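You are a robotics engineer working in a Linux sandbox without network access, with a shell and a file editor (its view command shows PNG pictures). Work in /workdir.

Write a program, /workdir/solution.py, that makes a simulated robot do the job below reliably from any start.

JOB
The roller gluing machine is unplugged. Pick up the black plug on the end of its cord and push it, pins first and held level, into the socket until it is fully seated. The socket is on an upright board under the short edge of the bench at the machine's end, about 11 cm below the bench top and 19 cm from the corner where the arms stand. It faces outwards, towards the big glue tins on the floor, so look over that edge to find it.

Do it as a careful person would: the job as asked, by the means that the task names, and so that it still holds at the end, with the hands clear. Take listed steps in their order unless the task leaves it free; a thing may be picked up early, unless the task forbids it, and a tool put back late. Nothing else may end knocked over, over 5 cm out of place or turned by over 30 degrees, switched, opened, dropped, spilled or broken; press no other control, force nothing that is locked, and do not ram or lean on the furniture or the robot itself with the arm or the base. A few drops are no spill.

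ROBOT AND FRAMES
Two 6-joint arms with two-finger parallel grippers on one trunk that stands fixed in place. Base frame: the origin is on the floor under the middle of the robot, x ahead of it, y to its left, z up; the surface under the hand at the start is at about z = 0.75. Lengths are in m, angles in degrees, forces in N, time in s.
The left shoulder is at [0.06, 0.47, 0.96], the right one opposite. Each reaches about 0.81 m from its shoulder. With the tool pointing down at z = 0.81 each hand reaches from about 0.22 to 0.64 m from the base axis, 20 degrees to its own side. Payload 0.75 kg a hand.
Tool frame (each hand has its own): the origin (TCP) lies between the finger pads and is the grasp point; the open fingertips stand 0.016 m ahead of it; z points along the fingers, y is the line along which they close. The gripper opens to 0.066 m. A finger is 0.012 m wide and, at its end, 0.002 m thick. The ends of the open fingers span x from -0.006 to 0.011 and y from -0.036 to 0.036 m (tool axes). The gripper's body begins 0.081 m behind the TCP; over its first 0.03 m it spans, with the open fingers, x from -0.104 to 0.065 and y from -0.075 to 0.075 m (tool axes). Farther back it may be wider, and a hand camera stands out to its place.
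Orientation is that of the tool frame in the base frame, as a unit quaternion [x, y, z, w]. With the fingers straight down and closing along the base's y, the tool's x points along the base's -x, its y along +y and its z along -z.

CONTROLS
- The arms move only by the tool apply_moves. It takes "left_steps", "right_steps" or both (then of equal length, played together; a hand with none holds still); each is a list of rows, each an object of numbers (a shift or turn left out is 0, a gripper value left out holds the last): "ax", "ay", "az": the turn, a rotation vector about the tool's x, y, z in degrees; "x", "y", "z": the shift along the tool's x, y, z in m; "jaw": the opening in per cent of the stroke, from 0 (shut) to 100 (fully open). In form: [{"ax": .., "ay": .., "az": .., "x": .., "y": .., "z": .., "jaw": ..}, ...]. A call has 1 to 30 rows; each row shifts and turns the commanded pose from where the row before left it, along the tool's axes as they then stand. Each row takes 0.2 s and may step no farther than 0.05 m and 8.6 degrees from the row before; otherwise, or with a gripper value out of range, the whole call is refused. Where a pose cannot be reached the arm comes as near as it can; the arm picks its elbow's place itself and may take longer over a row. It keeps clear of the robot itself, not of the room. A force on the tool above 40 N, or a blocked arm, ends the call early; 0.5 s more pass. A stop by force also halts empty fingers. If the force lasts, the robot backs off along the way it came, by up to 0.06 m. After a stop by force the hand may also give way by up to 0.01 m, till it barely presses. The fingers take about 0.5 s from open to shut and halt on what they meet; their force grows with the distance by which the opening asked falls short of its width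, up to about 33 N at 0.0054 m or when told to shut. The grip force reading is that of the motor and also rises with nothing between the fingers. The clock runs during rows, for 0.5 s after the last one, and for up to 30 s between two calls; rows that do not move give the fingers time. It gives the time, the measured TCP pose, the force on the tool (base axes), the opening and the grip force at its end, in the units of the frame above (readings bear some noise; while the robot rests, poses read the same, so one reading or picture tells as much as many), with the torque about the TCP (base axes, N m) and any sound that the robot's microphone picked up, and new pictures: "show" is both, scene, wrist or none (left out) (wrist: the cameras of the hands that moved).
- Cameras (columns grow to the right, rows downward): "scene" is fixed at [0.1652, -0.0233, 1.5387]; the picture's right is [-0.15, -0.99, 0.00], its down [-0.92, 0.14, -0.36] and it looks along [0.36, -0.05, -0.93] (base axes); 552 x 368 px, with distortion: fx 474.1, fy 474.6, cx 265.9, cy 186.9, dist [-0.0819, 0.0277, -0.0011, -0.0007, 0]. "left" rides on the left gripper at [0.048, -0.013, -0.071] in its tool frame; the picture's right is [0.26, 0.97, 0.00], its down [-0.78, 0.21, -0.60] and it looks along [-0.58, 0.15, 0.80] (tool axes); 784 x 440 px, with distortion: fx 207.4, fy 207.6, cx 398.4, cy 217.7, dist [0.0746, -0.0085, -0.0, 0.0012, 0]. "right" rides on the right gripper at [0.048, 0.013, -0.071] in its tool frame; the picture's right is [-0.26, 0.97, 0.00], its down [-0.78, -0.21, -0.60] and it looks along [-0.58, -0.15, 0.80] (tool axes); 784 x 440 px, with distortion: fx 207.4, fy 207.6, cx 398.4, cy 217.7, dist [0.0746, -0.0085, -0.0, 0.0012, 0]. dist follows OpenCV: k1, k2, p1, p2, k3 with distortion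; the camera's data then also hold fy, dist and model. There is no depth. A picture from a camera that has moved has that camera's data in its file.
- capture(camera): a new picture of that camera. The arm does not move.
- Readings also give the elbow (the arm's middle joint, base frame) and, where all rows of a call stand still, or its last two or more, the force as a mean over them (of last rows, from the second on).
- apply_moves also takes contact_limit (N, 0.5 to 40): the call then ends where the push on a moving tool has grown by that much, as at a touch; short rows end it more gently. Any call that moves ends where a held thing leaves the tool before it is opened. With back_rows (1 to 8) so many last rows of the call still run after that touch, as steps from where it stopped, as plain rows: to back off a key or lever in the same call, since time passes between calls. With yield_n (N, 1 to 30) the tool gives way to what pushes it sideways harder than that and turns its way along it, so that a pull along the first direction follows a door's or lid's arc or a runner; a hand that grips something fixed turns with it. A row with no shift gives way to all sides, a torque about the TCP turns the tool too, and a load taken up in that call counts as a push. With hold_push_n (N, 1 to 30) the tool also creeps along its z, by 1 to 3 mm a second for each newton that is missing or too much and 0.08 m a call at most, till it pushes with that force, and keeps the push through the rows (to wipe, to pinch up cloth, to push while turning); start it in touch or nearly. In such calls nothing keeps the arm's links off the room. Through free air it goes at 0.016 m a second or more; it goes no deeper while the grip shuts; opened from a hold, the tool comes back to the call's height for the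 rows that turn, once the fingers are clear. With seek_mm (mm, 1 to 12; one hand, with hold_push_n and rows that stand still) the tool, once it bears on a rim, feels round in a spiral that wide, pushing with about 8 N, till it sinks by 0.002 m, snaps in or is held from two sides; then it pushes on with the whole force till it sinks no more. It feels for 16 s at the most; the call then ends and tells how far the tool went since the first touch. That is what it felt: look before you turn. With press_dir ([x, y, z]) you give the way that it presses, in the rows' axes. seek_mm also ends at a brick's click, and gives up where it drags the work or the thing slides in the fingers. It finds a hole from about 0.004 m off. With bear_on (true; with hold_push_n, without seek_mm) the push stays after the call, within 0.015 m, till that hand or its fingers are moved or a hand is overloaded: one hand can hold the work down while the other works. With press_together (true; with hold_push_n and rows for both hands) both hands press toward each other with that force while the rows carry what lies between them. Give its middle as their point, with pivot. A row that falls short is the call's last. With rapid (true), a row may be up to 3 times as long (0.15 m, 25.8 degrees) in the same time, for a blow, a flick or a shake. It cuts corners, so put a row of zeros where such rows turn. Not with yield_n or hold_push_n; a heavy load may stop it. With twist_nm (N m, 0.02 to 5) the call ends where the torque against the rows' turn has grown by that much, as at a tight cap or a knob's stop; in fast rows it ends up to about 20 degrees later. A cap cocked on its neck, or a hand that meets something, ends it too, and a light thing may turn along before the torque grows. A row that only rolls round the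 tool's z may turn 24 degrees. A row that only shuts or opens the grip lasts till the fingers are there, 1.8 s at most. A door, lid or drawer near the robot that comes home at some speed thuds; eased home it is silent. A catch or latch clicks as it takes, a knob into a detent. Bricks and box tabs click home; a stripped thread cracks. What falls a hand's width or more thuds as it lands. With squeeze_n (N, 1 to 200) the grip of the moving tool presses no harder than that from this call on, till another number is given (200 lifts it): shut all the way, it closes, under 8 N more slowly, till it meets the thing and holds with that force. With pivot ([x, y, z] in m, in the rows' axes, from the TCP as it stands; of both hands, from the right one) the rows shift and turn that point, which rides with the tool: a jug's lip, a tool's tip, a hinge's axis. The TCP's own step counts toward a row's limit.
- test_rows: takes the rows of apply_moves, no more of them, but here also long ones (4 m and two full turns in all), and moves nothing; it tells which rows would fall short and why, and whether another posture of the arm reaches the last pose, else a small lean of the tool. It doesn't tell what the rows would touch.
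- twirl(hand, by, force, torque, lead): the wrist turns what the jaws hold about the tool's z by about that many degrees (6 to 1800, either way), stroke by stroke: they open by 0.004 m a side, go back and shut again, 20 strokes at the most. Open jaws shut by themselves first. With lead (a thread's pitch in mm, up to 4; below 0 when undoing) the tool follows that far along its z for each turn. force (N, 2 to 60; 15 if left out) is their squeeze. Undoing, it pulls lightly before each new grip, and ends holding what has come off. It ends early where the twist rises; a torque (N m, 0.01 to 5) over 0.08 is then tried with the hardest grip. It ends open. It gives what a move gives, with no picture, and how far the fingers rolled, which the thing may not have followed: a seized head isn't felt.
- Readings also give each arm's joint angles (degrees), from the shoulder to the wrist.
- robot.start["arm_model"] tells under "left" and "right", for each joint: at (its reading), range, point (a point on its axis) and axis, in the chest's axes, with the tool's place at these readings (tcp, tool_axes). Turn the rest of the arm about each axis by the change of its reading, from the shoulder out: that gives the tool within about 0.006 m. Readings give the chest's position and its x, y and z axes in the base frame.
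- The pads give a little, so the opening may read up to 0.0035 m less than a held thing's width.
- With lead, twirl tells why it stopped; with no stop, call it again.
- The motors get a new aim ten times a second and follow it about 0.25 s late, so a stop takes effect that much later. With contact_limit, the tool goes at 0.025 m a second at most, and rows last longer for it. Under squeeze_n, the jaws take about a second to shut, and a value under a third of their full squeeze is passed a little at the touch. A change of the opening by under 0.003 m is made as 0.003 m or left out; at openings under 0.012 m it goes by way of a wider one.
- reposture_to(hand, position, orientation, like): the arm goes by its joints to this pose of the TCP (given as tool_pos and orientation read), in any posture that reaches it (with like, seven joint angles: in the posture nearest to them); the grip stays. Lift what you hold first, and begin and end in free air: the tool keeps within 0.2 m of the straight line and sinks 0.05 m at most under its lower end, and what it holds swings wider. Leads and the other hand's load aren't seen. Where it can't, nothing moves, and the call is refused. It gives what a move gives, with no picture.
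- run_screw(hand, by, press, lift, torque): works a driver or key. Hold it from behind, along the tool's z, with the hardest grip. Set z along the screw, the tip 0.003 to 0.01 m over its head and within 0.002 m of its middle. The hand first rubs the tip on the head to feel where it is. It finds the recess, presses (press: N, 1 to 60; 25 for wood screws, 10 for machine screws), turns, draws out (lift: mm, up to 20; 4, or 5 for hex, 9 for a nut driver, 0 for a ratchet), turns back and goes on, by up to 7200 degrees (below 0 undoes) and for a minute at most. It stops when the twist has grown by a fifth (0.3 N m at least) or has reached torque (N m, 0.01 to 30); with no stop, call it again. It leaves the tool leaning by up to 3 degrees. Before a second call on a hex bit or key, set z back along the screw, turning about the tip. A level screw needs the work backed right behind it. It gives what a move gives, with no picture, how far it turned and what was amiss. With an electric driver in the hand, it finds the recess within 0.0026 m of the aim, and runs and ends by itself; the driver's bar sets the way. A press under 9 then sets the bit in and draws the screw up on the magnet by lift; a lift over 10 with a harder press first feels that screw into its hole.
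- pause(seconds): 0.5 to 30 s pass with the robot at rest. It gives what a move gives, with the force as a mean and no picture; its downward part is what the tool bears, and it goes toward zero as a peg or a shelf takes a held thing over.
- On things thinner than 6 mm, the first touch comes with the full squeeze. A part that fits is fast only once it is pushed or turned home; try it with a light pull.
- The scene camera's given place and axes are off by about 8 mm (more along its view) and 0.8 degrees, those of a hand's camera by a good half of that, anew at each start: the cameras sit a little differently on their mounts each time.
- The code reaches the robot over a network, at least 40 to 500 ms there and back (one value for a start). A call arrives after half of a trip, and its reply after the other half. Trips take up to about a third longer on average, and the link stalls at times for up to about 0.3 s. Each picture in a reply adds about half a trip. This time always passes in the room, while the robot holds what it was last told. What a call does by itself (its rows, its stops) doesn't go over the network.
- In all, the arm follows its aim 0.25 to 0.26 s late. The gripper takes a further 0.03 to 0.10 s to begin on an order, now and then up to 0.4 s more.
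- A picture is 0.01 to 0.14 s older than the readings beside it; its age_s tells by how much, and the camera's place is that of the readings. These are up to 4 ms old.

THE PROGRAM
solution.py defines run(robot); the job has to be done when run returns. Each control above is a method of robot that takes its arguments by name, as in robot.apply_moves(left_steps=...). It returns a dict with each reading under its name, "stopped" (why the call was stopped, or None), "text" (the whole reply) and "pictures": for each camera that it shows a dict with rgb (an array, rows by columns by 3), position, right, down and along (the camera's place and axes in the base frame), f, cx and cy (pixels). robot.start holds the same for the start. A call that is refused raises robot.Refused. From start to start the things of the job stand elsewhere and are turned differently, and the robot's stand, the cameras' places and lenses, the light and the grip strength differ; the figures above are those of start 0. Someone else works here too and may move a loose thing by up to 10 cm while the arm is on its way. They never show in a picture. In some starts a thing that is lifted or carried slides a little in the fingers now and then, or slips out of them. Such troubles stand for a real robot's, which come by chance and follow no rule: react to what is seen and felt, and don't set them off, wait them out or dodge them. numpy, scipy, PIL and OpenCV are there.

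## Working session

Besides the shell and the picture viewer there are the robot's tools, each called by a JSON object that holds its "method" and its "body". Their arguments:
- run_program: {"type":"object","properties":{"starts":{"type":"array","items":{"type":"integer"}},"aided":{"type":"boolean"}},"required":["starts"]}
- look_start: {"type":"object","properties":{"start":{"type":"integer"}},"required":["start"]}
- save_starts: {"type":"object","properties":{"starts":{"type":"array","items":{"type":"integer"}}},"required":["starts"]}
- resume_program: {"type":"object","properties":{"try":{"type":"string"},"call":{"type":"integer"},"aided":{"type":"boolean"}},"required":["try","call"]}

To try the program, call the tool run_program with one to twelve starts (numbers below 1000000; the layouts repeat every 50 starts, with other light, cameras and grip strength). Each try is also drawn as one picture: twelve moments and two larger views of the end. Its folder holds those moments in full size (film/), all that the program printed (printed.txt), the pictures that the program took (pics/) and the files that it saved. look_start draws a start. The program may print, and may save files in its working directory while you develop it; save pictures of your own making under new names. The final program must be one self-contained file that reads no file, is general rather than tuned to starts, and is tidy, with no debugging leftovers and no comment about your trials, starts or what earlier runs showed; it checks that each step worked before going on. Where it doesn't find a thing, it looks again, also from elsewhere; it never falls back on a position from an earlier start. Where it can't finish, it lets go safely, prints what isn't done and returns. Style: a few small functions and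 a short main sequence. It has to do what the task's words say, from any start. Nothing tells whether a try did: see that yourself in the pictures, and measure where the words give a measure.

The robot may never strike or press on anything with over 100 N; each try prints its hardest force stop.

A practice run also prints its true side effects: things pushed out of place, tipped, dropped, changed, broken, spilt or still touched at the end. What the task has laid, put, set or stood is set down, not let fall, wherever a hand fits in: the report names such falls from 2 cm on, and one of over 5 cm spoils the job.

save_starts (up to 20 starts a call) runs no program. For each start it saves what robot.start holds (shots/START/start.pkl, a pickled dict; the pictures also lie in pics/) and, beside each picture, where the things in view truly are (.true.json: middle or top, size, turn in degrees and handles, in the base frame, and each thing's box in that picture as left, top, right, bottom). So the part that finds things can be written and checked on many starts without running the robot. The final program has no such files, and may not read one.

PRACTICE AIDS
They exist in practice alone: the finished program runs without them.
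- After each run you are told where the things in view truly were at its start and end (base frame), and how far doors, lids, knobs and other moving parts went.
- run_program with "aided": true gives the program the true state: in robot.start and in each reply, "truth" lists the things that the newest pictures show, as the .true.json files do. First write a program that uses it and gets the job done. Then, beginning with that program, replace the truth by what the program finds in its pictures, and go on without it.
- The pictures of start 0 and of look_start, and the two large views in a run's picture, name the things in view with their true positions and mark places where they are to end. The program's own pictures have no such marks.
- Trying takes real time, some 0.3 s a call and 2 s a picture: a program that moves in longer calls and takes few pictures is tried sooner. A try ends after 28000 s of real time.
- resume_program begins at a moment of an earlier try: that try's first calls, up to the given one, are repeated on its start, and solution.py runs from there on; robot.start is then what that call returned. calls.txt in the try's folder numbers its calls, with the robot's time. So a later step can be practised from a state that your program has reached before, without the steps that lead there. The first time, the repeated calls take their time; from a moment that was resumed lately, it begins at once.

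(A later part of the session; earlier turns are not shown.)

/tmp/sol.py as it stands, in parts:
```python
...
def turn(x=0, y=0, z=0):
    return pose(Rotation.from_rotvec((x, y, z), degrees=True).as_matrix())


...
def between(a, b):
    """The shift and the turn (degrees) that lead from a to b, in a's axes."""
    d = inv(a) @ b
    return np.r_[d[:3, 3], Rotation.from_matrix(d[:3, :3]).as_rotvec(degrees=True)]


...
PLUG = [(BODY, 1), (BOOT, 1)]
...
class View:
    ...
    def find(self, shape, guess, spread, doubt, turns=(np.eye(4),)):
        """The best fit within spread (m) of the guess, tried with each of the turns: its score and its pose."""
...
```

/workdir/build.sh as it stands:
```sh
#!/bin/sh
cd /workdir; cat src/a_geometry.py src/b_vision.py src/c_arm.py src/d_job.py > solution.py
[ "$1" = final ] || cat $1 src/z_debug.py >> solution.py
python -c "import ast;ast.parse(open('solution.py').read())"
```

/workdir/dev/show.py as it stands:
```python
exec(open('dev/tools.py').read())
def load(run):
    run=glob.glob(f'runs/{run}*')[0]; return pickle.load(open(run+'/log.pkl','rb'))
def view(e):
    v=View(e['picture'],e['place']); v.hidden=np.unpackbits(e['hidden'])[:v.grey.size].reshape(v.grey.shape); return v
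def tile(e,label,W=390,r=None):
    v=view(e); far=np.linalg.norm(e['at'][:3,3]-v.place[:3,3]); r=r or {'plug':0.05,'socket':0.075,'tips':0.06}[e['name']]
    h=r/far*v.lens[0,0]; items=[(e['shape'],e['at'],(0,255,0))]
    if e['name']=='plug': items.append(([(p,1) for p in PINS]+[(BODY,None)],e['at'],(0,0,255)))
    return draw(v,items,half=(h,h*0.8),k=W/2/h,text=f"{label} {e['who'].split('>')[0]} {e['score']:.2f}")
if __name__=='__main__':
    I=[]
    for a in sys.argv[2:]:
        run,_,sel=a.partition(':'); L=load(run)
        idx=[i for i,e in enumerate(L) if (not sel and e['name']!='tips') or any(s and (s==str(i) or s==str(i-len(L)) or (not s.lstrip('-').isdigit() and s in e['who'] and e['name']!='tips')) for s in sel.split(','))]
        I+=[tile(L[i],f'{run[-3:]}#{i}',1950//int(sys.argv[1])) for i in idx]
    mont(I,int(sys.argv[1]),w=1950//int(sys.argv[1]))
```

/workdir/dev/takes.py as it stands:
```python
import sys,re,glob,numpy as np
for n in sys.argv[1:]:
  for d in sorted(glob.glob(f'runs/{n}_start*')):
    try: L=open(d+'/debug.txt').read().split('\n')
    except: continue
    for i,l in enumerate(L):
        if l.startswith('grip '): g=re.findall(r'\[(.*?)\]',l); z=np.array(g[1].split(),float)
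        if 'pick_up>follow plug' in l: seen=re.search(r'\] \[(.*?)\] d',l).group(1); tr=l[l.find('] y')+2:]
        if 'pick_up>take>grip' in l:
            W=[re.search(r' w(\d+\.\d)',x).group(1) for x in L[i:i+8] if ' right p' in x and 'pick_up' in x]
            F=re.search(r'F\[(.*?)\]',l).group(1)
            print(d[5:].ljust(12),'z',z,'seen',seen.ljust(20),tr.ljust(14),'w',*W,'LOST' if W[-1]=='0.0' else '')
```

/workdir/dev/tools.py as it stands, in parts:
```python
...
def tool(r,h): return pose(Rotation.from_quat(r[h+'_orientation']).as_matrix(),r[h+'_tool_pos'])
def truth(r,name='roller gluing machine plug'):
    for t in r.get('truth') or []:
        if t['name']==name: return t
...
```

```bash
cd /workdir && python dev/takes.py 033 034 035; grep -v "Traceback\|^  File\|^    \|clear_hands\|find_socket\| tips " runs/035_start8/debug.txt | cut -c1-230 | sed 's/fetch_and_start>//' | head -100
```

```text
033_start1   z [-0.1 -0.3 -0.9] seen -124.     1.2    0.  y-123.0 t4     w 36.0 36.0 36.0 36.0 
033_start10  z [ 0.  -0.3 -0.9] seen  9.5 27.6  0.9       y14.0 t27      w 35.0 35.0 35.0 35.0 
033_start13  z [ 0.1 -0.5 -0.9] seen -164.6   -1.5   -0.2 y-163.0 t1     w 36.1 36.1 36.1 36.1 
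033_start28  z [ 0.  -0.3 -0.9] seen 28.7 25.8 -2.7       y26.0 t29      w 35.2 35.2 35.2 35.2 
033_start29  z [ 0.  -0.5 -0.9] seen 115.4   8.4   0.9    y115.0 t9      w 35.1 35.1 37.1 35.9 
033_start29  z [ 0.  -0.5 -0.9] seen -174.4   26.1   -0.7 y-175.0 t25    w 35.0 35.0 35.0 35.0 
033_start4   z [-0.1  0.  -1. ] seen -130.2   -5.4    0.3 y-125.0 t1     w 35.9 35.9 35.9 35.9 35.9 
033_start5   z [ 0.  -0.3 -0.9] seen 160.5  -3.6  -3.9    y168.0 t0      w 35.1 35.1 35.1 35.1 
033_start9   z [ 0.  0. -1.] seen -85.3   4.6  -3.     y-85.0 t6      w 35.4 35.4 35.4 35.4 
034_start109 z [-0.1 -0.2 -1. ] seen -84.5   2.6   1.1    y-85.0 t6      w 36.3 36.3 36.3 36.3 
034_start109 z [ 0.1 -0.7 -0.7] seen -158.1   26.7   24.6 y-147.0 t37    w 36.0 36.0 36.0 36.0 
034_start29  z [ 0.  -0.5 -0.9] seen 115.4   8.4   0.7    y115.0 t9      w 35.0 0.0 0.0 LOST
034_start29  z [ 0.  -0.3 -0.9] seen 115.9  11.6   1.1    y116.0 t13     w 35.1 35.6 35.0 35.0 
034_start29  z [-0.2  0.7 -0.7] seen -78.8 -62.6 -24.4    y-162.0 t55    w 41.2 
034_start29  z [-0.2  0.5 -0.8] seen -80.2 -66.7 -23.5    y-162.0 t55    w 42.4 
034_start29  z [ 0.  -0.7 -0.7] seen -163.    26.   -20.7 y-173.0 t33    w 35.1 35.1 35.1 35.0 
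034_start3   z [-0.2  0.7 -0.7] seen -54.6 -46.6  -3.1    y-55.0 t45     w 36.4 36.4 36.4 36.4 
034_start3   z [-0.1  0.  -1. ] seen -55.9   1.8  -1.1    y-59.0 t6      w 36.2 0.0 LOST
034_start3   z [-0.1  0.7 -0.7] seen -64.5 -46.7  -4.4    y-64.0 t45     w 35.7 35.7 35.7 35.7 
034_start3   z [-0.2  0.  -1. ] seen -54.2  -0.    1.6    y-58.0 t6      w 38.4 38.4 36.0 36.0 
034_start3   z [-0.2 -0.5 -0.8] seen -113.3    3.7   -3.1 y-117.0 t4     w 37.2 37.2 37.2 37.2 
034_start3   z [-0.1 -0.3 -0.9] seen -120.6    3.4   -2.2 y-124.0 t4     w 35.9 35.9 35.9 35.9 
034_start54  z [-0.1  0.  -1. ] seen -129.7   -7.     0.  y-125.0 t1     w 35.7 35.7 35.7 35.7 35.7 
034_start60  z [ 0.  -0.3 -0.9] seen  9.5 27.6  0.9       y14.0 t27      w 35.2 35.2 35.2 35.2 
034_start63  z [ 0.  -0.3 -0.9] seen -165.1   -1.7   -0.1 y-163.0 t1     w 35.0 35.0 35.0 35.0 
034_start78  z [ 0.  -0.3 -0.9] seen 28.7 26.  -1.9       y26.0 t29      w 35.0 35.0 35.1 35.1 
034_start79  z [ 0.  -0.5 -0.9] seen 115.3   8.8   0.6    y115.0 t9      w 35.0 35.0 35.1 35.1 
035_start109 z [-0.1 -0.2 -1. ] seen -84.6   2.8   1.1    y-85.0 t6      w 36.3 36.3 36.3 36.3 
035_start13  z [ 0.1 -0.5 -0.9] seen -164.8   -1.8   -0.1 y-163.0 t1     w 36.0 36.0 0.0 LOST
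035_start13  z [ 0.  -0.3 -0.9] seen -177.7    4.3   -0.7 y-176.0 t6     w 35.0 0.0 LOST
035_start13  z [ 0.  -0.3 -0.9] seen -179.3    3.4   -0.6 y-178.0 t5     w 35.0 35.0 35.0 35.0 
035_start26  z [ 0.  -0.3 -0.9] seen -153.5    6.2    1.7 y-157.0 t7     w 35.0 35.0 35.0 35.0 
035_start29  z [ 0.  -0.5 -0.9] seen 115.5   8.6   0.9    y115.0 t9      w 35.0 35.0 35.1 35.1 
035_start3   z [-0.2  0.7 -0.7] seen -54.6 -46.8  -3.     y-55.0 t45     w 36.3 38.2 0.0 0.0 LOST
035_start3   z [ 0.   0.7 -0.7] seen -62.6 -46.7  -3.     y-62.0 t45     w 35.1 35.1 35.1 35.1 
035_start3   z [ 0.  -0.3 -0.9] seen -55.    3.9  -1.7    y-57.0 t6      w 35.0 35.0 35.1 35.1 
035_start4   z [-0.1  0.  -1. ] seen -129.8   -6.6   -0.1 y-125.0 t1     w 35.9 35.9 35.9 35.9 35.9 
035_start8   z [-0.2  0.7 -0.7] seen -55.6 -45.6 -10.5    y-54.0 t45     w 36.6 36.6 36.6 36.6 
035_start8   z [ 0.1 -0.5 -0.9] seen -45.5  23.8  31.9    y-36.0 t46     w 42.6 
035_start8   z [ 0.  -0.3 -0.9] seen -48.5  23.   29.1    y-42.0 t44     w 43.2 
035_start8   z [ 0.1 -0.3 -0.9] seen -48.6  24.6  27.2    y-43.0 t42     w 36.0 36.0 36.0 36.0 
035_start9   z [ 0.  0. -1.] seen -85.2   4.3  -2.4    y-85.0 t6      w 35.2 35.2 35.2 35.2 
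  c1 reach>lead_to right p[ 331.4 -449.6 1005. ] q[  3.8 -16.9 118.4   0.8  76.2   4. ] lag[-0.1 -1.4  0.1 -0.8  0.1 -0. ] w66.0 F[12.1  1.2  2.9] 
c4 t8 #4 find_plug>plug_on_bench plug 0.71 at [413.2 -42.1 776.4] [-57.  -45.5   1.5] d [  3.1   3.2   1.4 -41.   23.9 -54.4] (0.1s) T[396. -41. 766.] y-54.0 t45
  c5 find_plug>go>reach>lead_to right p[357.9 -94.  888.1] q[ 52.7  18.7 101.1  -3.9  40.8  10.3] lag[-0.2  0.8 -0.7  0.1 -0.4 -0.5] w66.0 F[ -9.1 -10.6   2.3] {'jaw': 100}
c6 t14 #6 find_plug>plug_on_bench plug 0.71 at [401.7 -42.6 766.8] [-43.4 -48.4  -1.9] d [  7.7  10.7  -8.2 -46.7  16.6 -40. ] (1.2s) T[396. -41. 766.] y-54.0 t45
c6 t14 #7 find_plug>plug_on_bench plug 0.48 at [405.3 -42.2 754.1] [-62.  -47.4 -11.9] d [ -3.7  11.3 -20.5  -2.2  -9.7  -3.3] (0.1s) T[396. -41. 766.] y-54.0 t45
grip [ 3.3 -4.9  7.2] [-0.2  0.7 -0.7] [47.2 55.5 55.9 11.2 72.5 -4.2] [  35.9   30.1  118.   122.6   33.9 -147.9] False
  c7 pick_up>reach>lead_to right p[421.8 -27.2 891.1] q[47.2 42.6 58.  10.7 71.3 -4.2] lag[-0.3  1.5 -2.4  0.5  1.4 -0.1] w66.0 F[-14.7 -15.7  -0.7] 
  c8 pick_up>go>reach>lead_to right p[403.2 -45.4 819. ] q[47.1 51.3 55.5 11.2 77.6 -3.4] lag[-0.2  0.9 -1.5 -0.3  0.9  0.3] w66.0 F[-16.3 -18.2   0.8] {'stride': 0.02}
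c9 t20 #9 pick_up>follow plug 0.78 at [406.5 -46.  763.8] [-55.2 -45.1 -10.1] d [ 5.8  2.8 -1.6  2.5  0.4 -8.3] (0.1s) T[396. -41. 766.] y-54.0 t45
  c10 pick_up>go>reach>lead_to right p[408.6 -46.7 791.7] q[48.5 51.1 60.7  6.2 68.7  3.9] lag[ 0.2 -2.   0.5 -0.7 -0.6  0.7] w66.0 F[17.2 19.5 -5. ] {'stride': 0.02}
c11 t22 #11 pick_up>follow plug 0.76 at [404.1 -43.  765.5] [-55.6 -45.6 -10.5] d [-3.7 -1.4  1.7 -0.6 -0.1 -0.2] (0.1s) T[396. -41. 766.] y-54.0 t45
  c12 pick_up>go>reach>lead_to right p[405.1 -42.9 770.8] q[49.2 53.4 60.5  5.5 66.8  5.2] lag[-0.   0.7 -0.8 -0.3  0.   0.1] w66.0 F[-12.  -14.4   4.7] {'stride': 0.015}
  c13 pick_up>go>reach>lead_to right p[404.6 -42.5 772.7] q[49.4 53.4 60.   5.1 67.5  5.5] lag[-0.2 -2.2 -0.3  0.1  0.2 -0.2] w66.0 F[ 1.5  1.9 -8.1] {'stride': 0.015}
  c14 pick_up>go>reach>lead_to right p[405.8 -42.6 775.4] q[49.3 53.1 60.   5.1 67.6  5.3] lag[-0.4 -2.2  0.6  0.1 -0.5  0. ] w66.0 F[16.4 19.6 -6.3] {'stride': 0.015}
  c15 pick_up>take>grip right p[406.1 -43.2 776. ] q[49.2 52.6 60.9  5.3 66.7  5.2] lag[-0.3 -1.7 -0.3 -0.1  0.3  0.2] w36.6 F[11.  13.4 -1.4] {'jaw': 0, 'rest': 2}
  c16 pick_up>go>reach>lead_to right p[405.4 -43.9 814.6] q[49.1 49.3 59.6  5.4 71.8  5.5] lag[-0.2 -2.5 -0.2 -0.2 -0.1  0.1] w36.6 F[ 0.3  0.2 -9.7] {'stride': 0.015}
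  c17 pick_up>reach>lead_to right p[419.1 -97.9 883.9] q[  35.5   23.2  118.3  121.4   33.8 -147.1] lag[-0.  -1.4  0.2  1.2 -0.4 -0.9] w36.6 F[11.5  7.6 -9.4] {'stride': 0.02}
  c18 pick_up>reach>lead_to right p[408.5 -99.9 824.9] q[  36.1   30.3  117.8  122.5   33.8 -147.4] lag[-0.2  0.7 -0.1  0.1  0.2 -0.5] w36.6 F[-8.4 -7.8  6.1] {'stride': 0.02}
TROUBLE the plug had to be stood up first
c33 t70 #16 find_plug>plug_on_bench plug 0.56 at [ 453.8 -133.7  773.6] [-53.9  24.   -3.5] d [  5.7   1.3  -1.4  20.6 -14.5 -53.8] (0.1s) T[ 438. -122.  771.] y-36.0 t46
  c34 find_plug>go>reach>lead_to right p[ 403.5 -189.7  885.8] q[ 38.1  12.9 110.6   4.2  36.7  -9.3] lag[ 0.6  1.1 -0.9 -0.7 -0.3  0.7] w65.3 F[-9.9 -7.9  1.9] {'jaw': 100}
c35 t75 #18 find_plug>plug_on_bench plug 0.66 at [ 431.3 -138.1  775.9] [136.4  20.7  -0.9] d [  3.1   4.9   0.9  10.9  24.1 134.4] (1.4s) T[ 438. -122.  771.] y-36.0 t46
c35 t75 #19 find_plug>plug_on_bench plug 0.69 at [ 434.7 -135.1  769.4] [-44.2  26.2 -13.2] d [-10.  -16.5   3.5   3.4  -5.6   8.4] (0.1s) T[ 438. -122.  771.] y-36.0 t46
grip [-1.7  9.4  9.3] [ 0.1 -0.5 -0.9] [  48.9   47.7   71.5  -18.5   68.  -162.8] [ 35.3  34.6  90.2  37.3  50.5 -92.8] True
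  c36 pick_up>reach>lead_to right p[ 450.5 -108.5  885.4] q[  49.    36.2   71.4  -18.1   68.1 -162.3] lag[ 0.1  0.4 -0.4 -0.4  0.3 -0.5] w65.3 F[-12.4 -15.1  -1. ] 
  c37 pick_up>go>reach>lead_to right p[ 433.6 -128.6  830.7] q[  49.1   43.1   70.   -17.8   74.1 -164.5] lag[-0.   0.5 -0.2 -0.  -0.1 -0.3] w65.3 F[-12.4 -15.5   1.2] {'stride': 0.02}
c38 t86 #21 pick_up>follow plug 0.44 at [ 449.9 -130.6  778.9] [-46.8  28.3  -9.3] d [ 8.1 16.6  0.6  1.6  2.8 -2.7] (0.1s) T[ 438. -122.  771.] y-36.0 t46
c38 t86 #22 pick_up>follow plug 0.84 at [ 449.9 -131.4  781.4] [-45.8  25.1  31.4] d [ 9.3 17.1  2.8 -0.9 43.9 -1.7] (1.7s) T[ 438. -122.  771.] y-36.0 t46
  c39 pick_up>go>reach>lead_to right p[ 455.8 -131.3  812.8] q[  39.2   47.6   63.3    3.7   75.1 -174.7] lag[-0.2  0.4 -0.2  0.1 -0.1  0.1] w65.3 F[-15.8 -12.3   2. ] {'stride': 0.02}
c40 t90 #24 pick_up>follow plug 0.82 at [ 442.8 -137.1  771.6] [-45.5  23.8  31.9] d [  1.8 -12.3  -4.7  -1.3   0.7  -0.4] (0.1s) T[ 438. -122.  771.] y-36.0 t46
  c41 pick_up>go>reach>lead_to right p[ 448.7 -133.2  783.5] q[  39.8   49.4   66.     3.1   71.3 -174.8] lag[ 0.1  0.3  0.9 -0.5 -0.4  0.2] w65.3 F[3.  2.4 4.8] {'stride': 0.015}
  c42 pick_up>go>reach>lead_to right p[ 448.  -133.2  782.6] q[  39.8   49.4   66.     3.1   71.4 -174.8] lag[-0.  -1.8  1.1 -0.4 -0.4  0.2] w65.3 F[12.3 10.3 -4.4] {'stride': 0.015}
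  c43 pick_up>go>reach>lead_to right p[ 446.2 -135.2  780.5] q[  39.8   49.3   66.8    3.1   71.  -174.8] lag[-0.3 -2.   0.5 -0.4 -0.1  0.2] w65.3 F[16.7 14.9 -6.1] {'stride': 0.015}
  c44 pick_up>go>reach>lead_to right p[ 449.2 -135.6  782.1] q[  39.5   49.4   66.2    3.1   71.4 -174.9] lag[-0.1 -2.2  0.  -0.4 -0.1  0.3] w65.3 F[-1.3 -0.4 -7.4] {'stride': 0.015}
  c45 pick_up>take>grip right p[ 450.5 -135.2  784.1] q[  39.6   49.4   65.8    2.9   71.6 -174.9] lag[-0.1 -2.1  0.4 -0.2 -0.3  0.3] w42.6 F[ 6.6  5.7 -2.4] {'jaw': 0, 'rest': 2}
TROUBLE the plug was not gripped
c58 t126 #29 find_plug>plug_on_bench plug 0.63 at [ 454.8 -139.   773.8] [-56.8  26.   -2. ] d [  4.5   0.4  -1.2  22.9 -14.6 -56.2] (0.1s) T[ 440. -127.  771.] y-42.0 t44
  c59 find_plug>go>reach>lead_to right p[ 400.7 -191.1  883.8] q[ 38.1  12.9 110.8   4.4  37.2  -9.7] lag[ 0.1  0.3  0.1 -0.5 -0.8  0. ] w65.3 F[-9.2 -7.4  2.2] {'jaw': 100}
c60 t131 #31 find_plug>plug_on_bench plug 0.69 at [ 432.2 -142.6  777.8] [133.2  20.4  -3.7] d [  3.8   4.8   2.8  14.5  21.7 130.8] (1.4s) T[ 440. -127.  771.] y-42.0 t44
c60 t131 #32 find_plug>plug_on_bench plug 0.68 at [ 436.  -139.5  770.4] [-48.4  29.5 -11.2] d [ -9.8 -15.9   4.4   4.4  -5.3   7. ] (0.1s) T[ 440. -127.  771.] y-42.0 t44
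grip [ 0.   6.7 10.1] [ 0.  -0.3 -0.9] [  46.    38.4   88.9  -15.8   45.4 -160.6] [ 39.2  35.1  85.7  22.9  53.1 -78.8] True
  c61 pick_up>reach>lead_to right p[ 451.2 -120.4  886.6] q[  45.8   26.3   89.7  -15.2   44.9 -160.5] lag[ 0.2  0.5 -0.5 -0.6  0.5 -0.1] w65.3 F[-10.  -12.6  -0.4] 
  c62 pick_up>go>reach>lead_to right p[ 435.1 -136.6  831.1] q[  46.1   33.1   87.7  -14.4   51.6 -162.5] lag[ 0.1  0.3 -0.1  0.1  0.5 -0.3] w65.3 F[-12.3 -13.5   2. ] {'stride': 0.02}
c63 t141 #34 pick_up>follow plug 0.52 at [ 446.6 -135.7  780.6] [-48.3  26.7 -14.1] d [ 4.8 14.1  2.8 -2.7 -2.9  0.7] (0.1s) T[ 440. -127.  771.] y-42.0 t44
c63 t141 #35 pick_up>follow plug 0.83 at [ 446.6 -135.3  777.8] [-48.4  23.7  27. ] d [ 4.  13.   0.3 -5.8 38.1 -0.8] (1.6s) T[ 440. -127.  771.] y-42.0 t44
  c64 pick_up>go>reach>lead_to right p[ 450.  -136.4  808.8] q[  38.7   40.6   77.6    5.5   59.6 -174.5] lag[-0.1  0.4 -0.2  0.   0.3 -0.1] w65.3 F[-14.1 -10.7   1.4] {'stride': 0.02}
c65 t146 #37 pick_up>follow plug 0.84 at [ 441.2 -139.2  771.6] [-48.5  23.   29.1] d [ 0.8 -8.6 -2.9 -0.6  2.1 -0.4] (0.1s) T[ 440. -127.  771.] y-42.0 t44
  c66 pick_up>go>reach>lead_to right p[ 448.2 -137.2  783. ] q[  38.7   43.2   78.     5.8   57.2 -174.7] lag[-0.2  0.1  1.  -0.2 -0.5  0.1] w65.3 F[1.9 2.4 5.5] {'stride': 0.015}
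  c67 pick_up>go>reach>lead_to right p[ 444.4 -139.9  781.6] q[  38.7   43.2   78.4    5.9   57.9 -174.6] lag[-0.3 -2.   1.  -0.3 -0.3  0. ] w65.3 F[12.5 10.9 -7.7] {'stride': 0.015}
  c68 pick_up>go>reach>lead_to right p[ 445.6 -139.8  781.1] q[  38.6   43.1   78.8    5.9   57.1 -174.7] lag[-0.3 -2.1  0.7 -0.3 -0.3  0.1] w65.3 F[13.1 11.6 -6.2] {'stride': 0.015}
  c69 pick_up>take>grip right p[ 445.8 -139.9  781.1] q[  38.5   43.1   78.7    6.1   57.2 -174.8] lag[-0.3 -2.2  0.8 -0.5 -0.4  0.2] w43.2 F[13.5 11.2 -1.9] {'jaw': 0, 'rest': 2}
TROUBLE the plug was not gripped
c82 t181 #42 find_plug>plug_on_bench plug 0.68 at [ 454.5 -141.5  773.9] [-65.4   4.9  -0.6] d [  4.4  -0.1  -1.1   4.   -3.3 -65.4] (0.1s) T[ 440. -129.  771.] y-45.0 t41
  c83 find_plug>go>reach>lead_to right p[ 400.5 -196.   885.7] q[ 37.6  11.9 112.    4.7  36.3 -10.4] lag[ 0.4  0.9 -1.2 -0.6 -0.   0.3] w66.0 F[-9.8 -8.   1.2] {'jaw': 100}
c84 t186 #44 find_plug>plug_on_bench plug 0.68 at [ 431.7 -145.4  777.5] [132.7  20.2  -0.7] d [  1.7   4.    2.5  11.   23.  130.9] (1.3s) T[ 440. -129.  771.] y-45.0 t41
c84 t186 #45 find_plug>plug_on_bench plug 0.69 at [ 434.  -143.   773.8] [-47.8  -4.2   5.6] d [ -7.1 -19.3   1.7  -9.8   6.3  17.3] (0.1s) T[ 440. -129.  771.] y-45.0 t41
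grip [-1.7 12.3  7.9] [ 0.1 -0.3 -0.9] [ 41.7  65.9  36.5  -0.9 101.7  -2.7] [ 38.5  34.9  86.5  23.3  52.7 100.2] True
  c85 pick_up>reach>lead_to right p[ 462.8 -113.   892.8] q[ 41.7  54.5  35.   -0.4 102.2  -3.1] lag[ 0.2  0.   1.1 -0.5 -0.3  0.4] w66.0 F[-1.  -1.2  3.1] 
  c86 pick_up>go>reach>lead_to right p[ 442.2 -131.9  830. ] q[ 41.8  62.6  33.8  -0.7 107.8  -2.9] lag[ 0.1 -0.3  1.2 -0.3 -0.5  0.1] w66.0 F[-12.1 -11.1   1.2] {'stride': 0.02}
c87 t193 #47 pick_up>follow plug 0.59 at [ 449.9 -141.4  776.1] [-52.5   3.8   7.7] d [ 9.2 12.7  4.2  8.5  2.1 -3.8] (0.2s) T[ 440. -129.  771.] y-45.0 t41
c87 t193 #48 pick_up>follow plug 0.82 at [ 449.9 -142.1  777.8] [-51.1  23.3  24. ] d [ 9.5 12.1  5.9 27.5 17.4  3.9] (2.1s) T[ 440. -129.  771.] y-45.0 t41
  c88 pick_up>go>reach>lead_to right p[ 456.6 -137.4  808.1] q[ 33.8  43.7  73.2  18.1  65.3 -22. ] lag[-0.1 -2.3  1.   0.  -0.9 -0.1] w66.0 F[18.3 11.8 -6.3] {'stride': 0.02}
c89 t198 #50 pick_up>follow plug 0.80 at [ 438.4 -142.2  768.6] [-48.6  24.6  27.2] d [ -4.5 -11.9  -7.4   0.3   4.3   2.6] (0.1s) T[ 440. -128.  771.] y-43.0 t42
  c90 pick_up>go>reach>lead_to right p[ 444.3 -137.3  784.5] q[ 33.4  43.5  79.6  23.   58.3 -30.7] lag[-0.3  0.8 -0.1  0.2 -0.  -0.3] w66.0 F[2.8 1.6 4.7] {'stride': 0.015}
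  c91 pick_up>go>reach>lead_to right p[ 441.5 -141.   774.9] q[ 33.   44.6  79.6  23.5  58.7 -31.4] lag[-0.1  0.5 -0.2 -0.3 -0.2  0.4] w66.0 F[-8.9 -4.4  3.1] {'stride': 0.015}
  c92 pick_up>go>reach>lead_to right p[ 445.8 -137.3  779. ] q[ 33.1  44.7  78.5  23.5  58.8 -30.9] lag[-0.2 -2.4  0.2 -0.3 -0.3 -0.1] w66.0 F[ 0.1  0.8 -7.4] {'stride': 0.015}
  c93 pick_up>go>reach>lead_to right p[ 447.7 -136.3  784.6] q[ 33.1  44.1  78.4  23.5  59.  -30.9] lag[-0.1 -2.2  0.7 -0.3 -0.4 -0.1] w66.0 F[14.4 10.4 -8.8] {'stride': 0.015}
  c94 pick_up>go>reach>lead_to right p[ 445.5 -138.7  777.2] q[ 32.9  44.8  78.7  23.7  58.8 -31.4] lag[-0.   0.1  0.9 -0.4 -0.3  0.4] w66.0 F[0.6 1.4 5.1] {'stride': 0.015}
  c95 pick_up>take>grip right p[ 444.8 -139.1  776.3] q[ 33.   45.   78.7  23.5  59.  -31. ] lag[-0.  -0.   0.9 -0.3 -0.5 -0. ] w36.0 F[0.4 0.5 4.5] {'jaw': 0, 'rest': 2}
  c96 pick_up>go>reach>lead_to right p[ 444.4 -137.9  813.7] q[ 33.   41.1  78.   22.9  63.2 -29.3] lag[-0.1 -2.7  0.1 -0.4 -0.1  0.4] w36.0 F[-0.4  0.7 -8.7] {'stride': 0.015}
  c97 pick_up>reach>lead_to right p[422.3 -99.4 884. ] q[38.7 28.5 86.6 23.3 52.8 99.9] lag[ 0.  -2.2  0.7 -0.  -0.4  0.3] w36.0 F[16.8 11.8 -3.4] {'stride': 0.02}
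  c98 pick_up>reach>lead_to right p[ 414.9 -106.6  828.6] q[ 38.5  34.8  86.6  23.5  52.6 100.2] lag[-0.1  0.4 -0.1 -0.3 -0.3  0. ] w36.0 F[-12.1  -9.    1.3] {'stride': 0.02}
  c99 hand_over>go>reach>lead_to left p[409.9  12.4 859. ] q[ 38.1  39.6  87.9  75.1  48.1 105.4] lag[ 0.1 -2.1 -0.8 -1.3 -0.3  1.4] w66.0 F[-0.6  1.8 -7.1] {'stride': 0.04, 'jaw': 100}
c100 t216 #52 hand_over>plug_on_offer plug 0.56 at [413.7 -85.6 837.9] [-173.4  -12.9    5. ] d [ -4.2  -8.3  17.2 -12.3   6.   -8.8] (2.4s) T[420. -95. 827.] y-176.0 t3
c100 t216 #53 hand_over>plug_on_offer>follow plug 0.53 at [413.4 -87.2 836.9] [-170.7  -12.3    5. ] d [ -3.5  -6.8  16.3 -11.9   5.5  -6. ] (0.4s) T[420. -95. 827.] y-176.0 t3
c100 t216 #54 hand_over>plug_on_offer>follow plug 0.71 at [408.4 -95.6 830.4] [-178.9   -3.4    6.6] d [  3.5   0.    9.8  -2.4   7.  -13.9] (6.9s) T[420. -95. 827.] y-176.0 t3
  c101 hand_over>go>reach>lead_to left p[423.4 -21.6 864.8] q[ 40.   47.9  66.9  57.7  57.6 113.3] lag[ 0.2  0.3 -0.1 -0.   0.1  0.1] w66.0 F[-16.7  14.8   2.7] {'stride': 0.0225, 'jaw': 100}
c102 t228 #55 hand_over>plug_on_offer plug 0.73 at [413.9 -92.9 830.5] [-178.3   -3.4    7.6] d [-5.6 -2.6 -0.8 -0.1  1.   0.6] (0.2s) T[420. -95. 827.] y-176.0 t3
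  c103 hand_over>go>reach>lead_to left p[419.8 -36.  849.5] q[ 41.6  50.4  65.   57.8  55.5 113.6] lag[ 0.3  0.5 -0.4  0.1 -0.3  0.1] w30.0 F[-14.8  15.6   4.8] {'stride': 0.01, 'jaw': 45}
c104 t231 #56 hand_over>plug_on_offer plug 0.73 at [413.9 -93.1 831. ] [-178.1   -3.8    7.8] d [-0.1  0.2  0.6 -0.4  0.2  0.1] (0.2s) T[420. -95. 827.] y-176.0 t3
  c105 hand_over>go>reach>lead_to left p[414.4 -52.9 838. ] q[ 43.4  53.   62.   57.5  54.1 114.7] lag[ 0.2  0.5 -0.2 -0.  -0.3  0.4] w30.0 F[-16.3  16.9   5. ] {'stride': 0.01}
c106 t233 #57 hand_over>plug_on_offer plug 0.73 at [414.5 -93.7 831.5] [-178.2   -4.3    7.9] d [-0.6  0.5  0.5 -0.6  0.1 -0.1] (0.2s) T[420. -95. 827.] y-176.0 t3
   boot [-0.5 -0.   0.2 -0.1  0.7  0.5]
  c107 hand_over>take>grip left p[414.5 -53.4 837.5] q[ 43.5  53.   61.9  57.2  53.9 114.8] lag[ 0.1  0.4 -0.2  0.2 -0.1  0.3] w9.9 F[-14.1  15.5   4.6] {'jaw': 0, 'rest': 2}
  c108 hand_over>grip right p[ 415.1 -107.1  827.4] q[ 38.5  34.9  86.5  23.4  52.6 100.1] lag[-0.1  0.3 -0.  -0.1 -0.2  0.1] w65.7 F[-9.2 -7.9  2.8] {'jaw': 100, 'rest': 2}
  c109 hand_over>go>reach>lead_to right p[ 420.9 -125.4  888.5] q[ 36.3  27.8  86.1  22.   59.4 101. ] lag[-0.2 -1.7 -0.2 -0.2  0.2  0. ] w65.7 F[ 2.7  2.  -6.6] 
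  c110 hand_over>reach>lead_to right p[ 327.4 -449.5 1004.6] q[  3.7 -17.5 119.    1.   76.4   4. ] lag[ 0.2 -0.5 -0.2 -1.   0.6  0. ] w65.7 F[12.3  2.1  1.3] 
c111 t242 #58 hand_over>follow plug 0.86 at [415.5 -94.7 829.5] [-177.7   -3.8    2. ] d [-0.4  0.5 -0.8  0.6 -5.9  0.1] (0.1s) T[420. -95. 825.] y-173.0 t5
   held [-1.   0.9 -1.6 -0.2 -6.5  0.5]
  c112 start_pins>go>reach>lead_to left p[471.6  81.7 842.2] q[ 37.1  32.4  97.7  61.1  20.4 -86.4] lag[-0.  -1.7  0.1 -1.2 -0.2  0.8] w9.6 F[ 14.5 -11.8  -8.7] {'stride': 0.02}
c113 t249 #59 start_pins>follow plug 0.80 at [476.3  75.4 800.9] [-96.6 -86.1 -94.6] d [ 0.5 -0.  -0.1  0.7 -0.5  1. ] (0.1s) T[479.  67. 804.] y5.0 t95
_pickle.PicklingError: Can't pickle <class '<run_path>.Arm'>: import of module '<run_path>' failed
```

```bash
cd /workdir && python dev/show.py 3 035_start8:16,19,22,24,37,50 && echo ok
```

```text
ok
```

View /tmp/a.png

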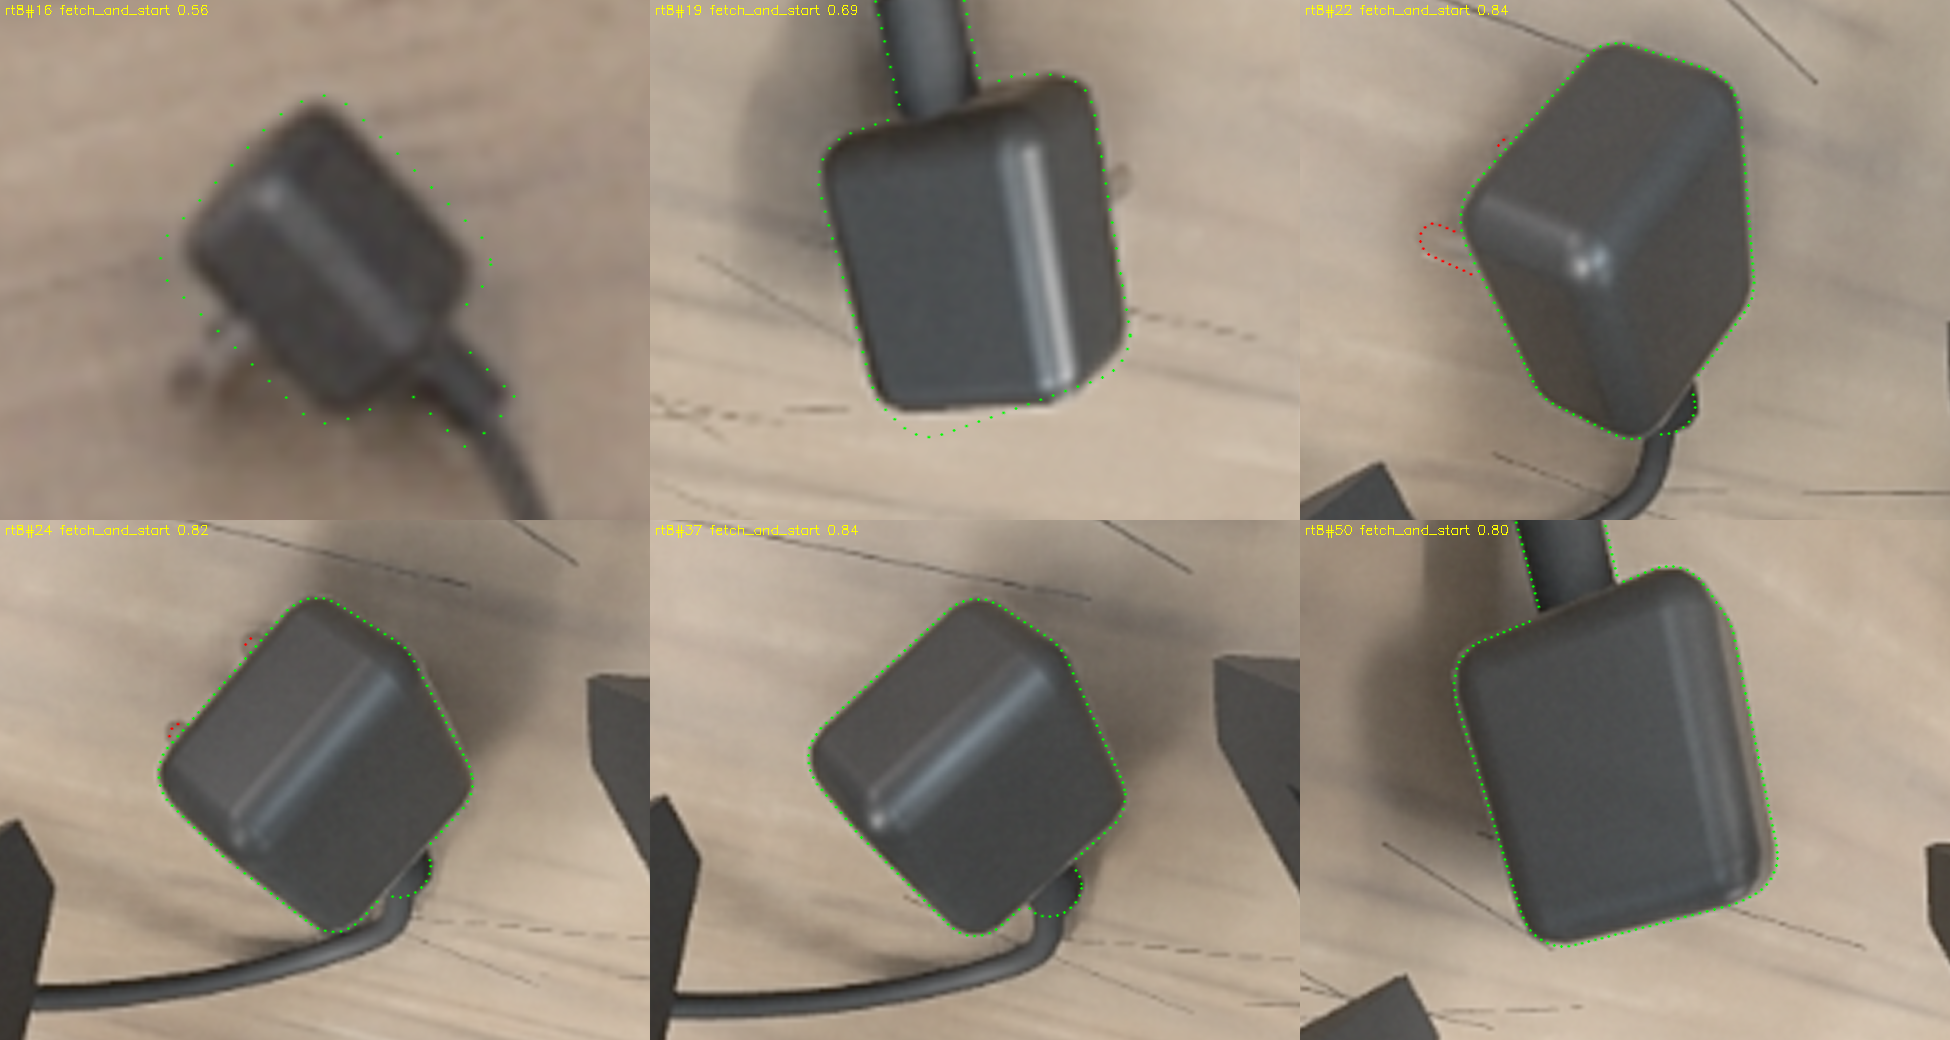

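```bash
cd /workdir && cat dev/tools.py | head -40; cat > dev/survey.py <<'EOF'
import sys,time
exec(open('dev/show.py').read().split("if __name__")[0])
old=[turn(z=yaw) @ turn(x=tilt) for yaw in range(0, 360, 20) for tilt in (-45, 0, 28)]
new=[turn(z=yaw) @ turn(x=tilt) @ turn(y=roll) for yaw in range(0, 360, 20) for tilt,roll in ((-45,0),(0,0),(28,0),(25,30),(25,-30))]
ypr=lambda T: np.round(Rotation.from_matrix(T[:3,:3]).as_euler('ZXY',degrees=True))
for n in sys.argv[1:]:
  for d in sorted(glob.glob(f'runs/{n}*')):
    try: L=pickle.load(open(d+'/log.pkl','rb'))
    except: continue
    for i,e in enumerate(L):
        if 'plug_on_bench' in e['who'] and len(e['args'][0])==3 and e['score']>0.5:
            v=view(e); out=[]
            for turns in (new,):
                t=time.time(); s,at=v.find(PLUG,e['guess'],e['args'][0][0],e['args'][0][1],turns); out.append(f"{s:.2f} {ypr(at)} {time.time()-t:.1f}s")
            tr=e['truth'].get('roller gluing machine plug',{})
            print(d[5:],i,'scene' if v.size[0]==552 else 'hand ',f"{e['score']:.2f} {ypr(e['at'])}",'->',*out,'T',tr.get('yaw'),tr.get('tilt'),'CHANGED' if np.linalg.norm(between(e['at'],at)[3:])>12 else '',flush=True)
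EOF
./build.sh final && cp solution.py /tmp/sol.py && ./build.sh && python dev/survey.py 035 034 033
```

```text
import glob,json,pickle,sys
exec(open('src/a_geometry.py').read()); exec(open('src/b_vision.py').read())
sys.path.insert(0,'dev'); from mont import mont
np.set_printoptions(precision=4,suppress=True,linewidth=200)
def tool(r,h): return pose(Rotation.from_quat(r[h+'_orientation']).as_matrix(),r[h+'_tool_pos'])
def truth(r,name='roller gluing machine plug'):
    for t in r.get('truth') or []:
        if t['name']==name: return t
def draw(v,items,centre=None,half=(70,55),k=4,text='',gamma=0.7):
    """items: (shape,at,hidden,colour)"""
    if centre is None: centre=v.pixels([items[0][1][:3,3]])[0]
    M=np.float32([[k,0,k*(half[0]-centre[0])],[0,k,k*(half[1]-centre[1])]])
    im=cv2.warpAffine(v.rgb[...,::-1],M,(int(2*half[0]*k),int(2*half[1]*k)),flags=cv2.INTER_CUBIC)
    im=np.ascontiguousarray((255*(np.clip(im,0,255)/255)**gamma).astype('u1'))
    for shape,at,col in items:
        P,n,s=v.outline(shape,at)
        if len(P):
            for u in v.pixels(carry(at,P))@M[:,:2].T+M[:,2]: cv2.circle(im,(int(round(u[0]*8)),int(round(u[1]*8))),6,col,-1,cv2.LINE_AA,3)
    cv2.putText(im,text,(4,14),0,0.45,(0,255,255),1); return im
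def ypr(T):
    return np.round(Rotation.from_matrix(T[:3,:3]).as_euler('ZXY',degrees=True),1)
exec(open('src/c_arm.py').read())
035_start109 4 scene 0.71 [-84.  -1.   1.] -> 0.71 [-84.  -1.   1.] 0.2s T -85.0 6 
035_start109 6 hand  0.81 [-83.  -2.   1.] -> 0.81 [-83.  -2.   1.] 1.2s T -85.0 6 
035_start13 4 scene 0.77 [-164.   -2.    0.] -> 0.77 [-164.   -2.    0.] 0.1s T -163.0 1 
035_start13 6 hand  0.79 [-165.   -2.   -0.] -> 0.79 [-165.   -2.   -0.] 1.1s T -163.0 1 
035_start13 16 scene 0.77 [-178.   -1.    0.] -> 0.77 [-178.   -1.    0.] 0.1s T -176.0 6 
035_start13 18 hand  0.80 [-178.    4.   -0.] -> 0.80 [-178.    4.   -0.] 1.1s T -176.0 6 
035_start13 28 scene 0.77 [-179.   -1.    0.] -> 0.77 [-179.   -1.    0.] 0.1s T -178.0 5 
035_start13 30 hand  0.80 [-180.    4.   -1.] -> 0.80 [-180.    4.   -1.] 1.1s T -178.0 5 
035_start26 4 scene 0.70 [-155.    0.   -0.] -> 0.70 [-155.    0.   -0.] 0.1s T -157.0 7 
035_start26 6 hand  0.78 [-153.    5.    0.] -> 0.78 [-153.    5.    0.] 1.3s T -157.0 7 
035_start29 4 scene 0.68 [116.  -4.  -1.] -> 0.68 [116.  20. -28.] 0.1s T 115.0 9 CHANGED
035_start29 6 hand  0.75 [116.  10.   1.] -> 0.75 [116.  10.   0.] 1.2s T 115.0 9 
035_start3 4 scene 0.73 [-57. -44. -11.] -> 0.73 [-57. -44. -11.] 0.1s T -55.0 45 
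035_start3 16 scene 0.73 [-63. -46.  -2.] -> 0.73 [-63. -46.  -2.] 0.1s T -62.0 45 
035_start3 18 hand  0.68 [-64. -47.  -3.] -> 0.68 [-64. -47.  -3.] 1.9s T -62.0 45 
035_start3 28 scene 0.71 [-56.  22.  -0.] -> 0.72 [-57.  18.  28.] 0.2s T -57.0 6 CHANGED
035_start3 30 hand  0.68 [-56.  15.  -2.] -> 0.68 [-56.  15.  -2.] 1.5s T -57.0 6 
035_start4 4 scene 0.73 [-125.   -2.    1.] -> 0.74 [-121.   23.  -30.] 0.2s T -125.0 1 CHANGED
035_start4 6 hand  0.76 [-133.   -5.   -0.] -> 0.76 [-133.   -5.   -0.] 1.4s T -125.0 1 
035_start8 4 scene 0.71 [-57. -46.   1.] -> 0.71 [-57. -46.   1.] 0.2s T -54.0 45 
035_start8 6 hand  0.71 [-43. -48.  -2.] -> 0.71 [-43. -48.  -2.] 2.2s T -54.0 45 
035_start8 16 scene 0.56 [-54.  24.  -4.] -> 0.69 [-55.  25.  30.] 0.2s T -36.0 46 CHANGED
035_start8 18 hand  0.66 [136.  21.  -1.] -> 0.77 [-44.  27.  32.] 2.3s T -36.0 46 CHANGED
035_start8 29 scene 0.63 [-57.  26.  -2.] -> 0.74 [-58.  25.  30.] 0.1s T -42.0 44 CHANGED
035_start8 31 hand  0.69 [133.  20.  -4.] -> 0.78 [-47.  27.  33.] 2.1s T -42.0 44 CHANGED
035_start8 42 scene 0.68 [-65.   5.  -1.] -> 0.76 [-59.  25.  30.] 0.2s T -45.0 41 CHANGED
035_start8 44 hand  0.68 [133.  20.  -1.] -> 0.79 [-49.  27.  34.] 2.2s T -45.0 41 CHANGED
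035_start9 4 scene 0.76 [-85.   5.   0.] -> 0.76 [-85.   5.   0.] 0.2s T -85.0 6 
035_start9 6 hand  0.79 [-83.  -3.   1.] -> 0.79 [-83.  -3.   1.] 1.4s T -85.0 6 
034_start109 4 scene 0.72 [-84.  -1.   1.] -> 0.72 [-84.  -1.   1.] 0.1s T -85.0 6 
034_start109 6 hand  0.81 [-83.  -2.   1.] -> 0.81 [-83.  -2.   1.] 1.2s T -85.0 6 
034_start109 93 scene 0.72 [-152.  -29.   -7.] -> 0.76 [-157.   24.   29.] 0.2s T -147.0 37 CHANGED
034_start109 95 hand  0.67 [-153.   21.    0.] -> 0.79 [-159.   25.   28.] 1.3s T -147.0 37 CHANGED
034_start29 4 scene 0.68 [114.  24.  -7.] -> 0.68 [116.  20. -28.] 0.2s T 115.0 9 CHANGED
034_start29 6 hand  0.74 [116.  10.   1.] -> 0.74 [116.  10.   1.] 1.4s T 115.0 9 
034_start29 16 scene 0.69 [115.  25.  -7.] -> 0.70 [114.  19.  24.] 0.2s T 116.0 13 CHANGED
034_start29 18 hand  0.77 [117.  14.   0.] -> 0.77 [117.  14.   0.] 1.3s T 116.0 13 
034_start29 125 scene 0.69 [-153.   -1.   -0.] -> 0.71 [-150.   22.  -34.] 0.2s T -162.0 55 CHANGED
034_start29 127 hand  0.65 [-42. -46.   2.] -> 0.69 [-172.   31.  -36.] 1.3s T -162.0 55 CHANGED
034_start29 138 scene 0.70 [-159.  -40.    1.] -> 0.70 [-151.   21.  -34.] 0.1s T -162.0 55 CHANGED
034_start29 140 hand  0.63 [-68. -45. -11.] -> 0.65 [-170.   29.  -36.] 1.3s T -162.0 55 CHANGED
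034_start29 151 scene 0.71 [-178.  -38.    1.] -> 0.73 [-164.   23.  -28.] 0.2s T -173.0 33 CHANGED
034_start29 153 hand  0.74 [-165.   28.  -15.] -> 0.78 [-163.   27.  -23.] 1.3s T -173.0 33 
034_start3 4 scene 0.73 [-56. -44.   2.] -> 0.73 [-56. -44.   2.] 0.2s T -55.0 45 
034_start3 16 scene 0.73 [-57.  24.   8.] -> 0.75 [-59.  18.  29.] 0.2s T -59.0 6 CHANGED
034_start3 18 hand  0.74 [-55.  -2.  -1.] -> 0.70 [-57.   7.  -3.] 1.5s T -59.0 6 
034_start3 28 scene 0.73 [-64. -44.  -2.] -> 0.73 [-64. -44.  -2.] 0.2s T -64.0 45 
034_start3 30 hand  0.64 [-64. -48.  -3.] -> 0.64 [-64. -48.  -3.] 2.3s T -64.0 45 
034_start3 40 scene 0.71 [-58.  -5.   1.] -> 0.74 [-56.  19. -31.] 0.2s T -58.0 6 CHANGED
034_start3 42 hand  0.73 [-54.  -4.  -1.] -> 0.66 [-57.  15.  -1.] 1.5s T -58.0 6 CHANGED
034_start3 155 scene 0.68 [-118.   24.   -2.] -> 0.70 [-119.   20.   29.] 0.2s T -117.0 4 CHANGED
034_start3 157 hand  0.66 [-114.   -1.   -2.] -> 0.66 [-114.   -1.   -2.] 2.1s T -117.0 4 
034_start3 271 scene 0.65 [-123.   -5.   -2.] -> 0.67 [-123.   20.   31.] 0.2s T -124.0 4 CHANGED
034_start3 273 hand  0.69 [-120.   -1.   -1.] -> 0.69 [-120.   -1.   -1.] 2.1s T -124.0 4 
034_start54 4 scene 0.73 [-125.   -2.   -0.] -> 0.73 [-125.   -2.   -0.] 0.2s T -125.0 1 
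034_start54 6 hand  0.78 [-132.   -6.   -0.] -> 0.77 [-132.   -6.   -0.] 1.4s T -125.0 1 
034_start60 4 scene 0.73 [14. 24.  2.] -> 0.73 [14. 24.  2.] 0.1s T 14.0 27 
034_start60 6 hand  0.80 [10. 28. -5.] -> 0.79 [11. 29. -5.] 2.0s T 14.0 27 
034_start63 4 scene 0.75 [-163.   -3.   -0.] -> 0.75 [-163.   -3.   -0.] 0.1s T -163.0 1 
034_start63 6 hand  0.80 [-166.   -2.   -0.] -> 0.80 [-166.   -2.   -0.] 1.2s T -163.0 1 
034_start78 4 scene 0.76 [25. 27. -2.] -> 0.76 [25. 27. -2.] 0.1s T 26.0 29 
034_start78 7 hand  0.80 [29. 26. -4.] -> 0.80 [29. 26. -4.] 1.1s T 26.0 29 
034_start79 4 scene 0.69 [114.  23.   3.] -> 0.69 [114.  23.   3.] 0.2s T 115.0 9 
034_start79 6 hand  0.73 [115.   7.   1.] -> 0.73 [115.   7.   1.] 1.4s T 115.0 9 
033_start1 4 scene 0.73 [-122.   -6.   -1.] -> 0.73 [-122.   -6.   -1.] 0.2s T -123.0 4 
033_start1 6 hand  0.80 [-124.   -2.    0.] -> 0.80 [-124.   -2.    0.] 2.2s T -123.0 4 
033_start10 4 scene 0.71 [11. 23. -4.] -> 0.71 [11. 23. -4.] 0.2s T 14.0 27 
033_start10 6 hand  0.82 [11. 28. -5.] -> 0.82 [11. 28. -5.] 2.2s T 14.0 27 
033_start13 4 scene 0.77 [-164.   -2.    0.] -> 0.77 [-164.   -2.    0.] 0.2s T -163.0 1 
033_start13 6 hand  0.78 [-165.   -1.   -0.] -> 0.78 [-165.   -1.   -0.] 1.3s T -163.0 1 
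033_start28 4 scene 0.73 [28. 27.  5.] -> 0.72 [25. 25. -2.] 0.2s T 26.0 29 
033_start28 6 hand  0.82 [29. 25. -4.] -> 0.82 [29. 25. -4.] 1.3s T 26.0 29 
033_start28 7 hand  0.59 [56.  8.  1.] -> 0.59 [56.  8.  1.] 0.5s T 26.0 29 
033_start29 4 scene 0.68 [116.  -4.  -1.] -> 0.68 [115.  20. -28.] 0.1s T 115.0 9 CHANGED
033_start29 6 hand  0.74 [117.  11.   0.] -> 0.74 [117.  11.   0.] 1.3s T 115.0 9 
033_start29 112 scene 0.70 [-176.   24.   -2.] -> 0.70 [-176.   24.   -2.] 0.1s T -175.0 25 
033_start29 114 hand  0.79 [-174.   25.   -2.] -> 0.79 [-174.   25.   -2.] 1.3s T -175.0 25 
033_start4 4 scene 0.73 [-125.   -2.    1.] -> 0.75 [-121.   23.  -30.] 0.2s T -125.0 1 CHANGED
033_start4 6 hand  0.77 [-132.   -6.   -1.] -> 0.77 [-132.   -6.   -1.] 1.5s T -125.0 1 
033_start4 16 scene 0.73 [-122.   22.    1.] -> 0.74 [-121.   23.  -30.] 0.2s T -125.0 1 CHANGED
033_start4 18 hand  0.77 [-133.   -6.   -0.] -> 0.77 [-133.   -6.   -0.] 1.4s T -125.0 1 
033_start5 4 scene 0.74 [170.  24.   5.] -> 0.74 [170.  19. -26.] 0.1s T 168.0 0 CHANGED
033_start5 6 hand  0.79 [159.  -3.  -2.] -> 0.79 [159.  -3.  -2.] 1.2s T 168.0 0 
033_start5 7 hand  0.53 [-23.   5.   0.] -> 0.59 [43. 26. 27.] 0.6s T 168.0 0 CHANGED
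033_start9 4 scene 0.76 [-85.   5.   0.] -> 0.76 [-85.   5.   0.] 0.2s T -85.0 6 
033_start9 6 hand  0.80 [-83.  -3.   1.] -> 0.80 [-83.  -3.   1.] 1.4s T -85.0 6 
```

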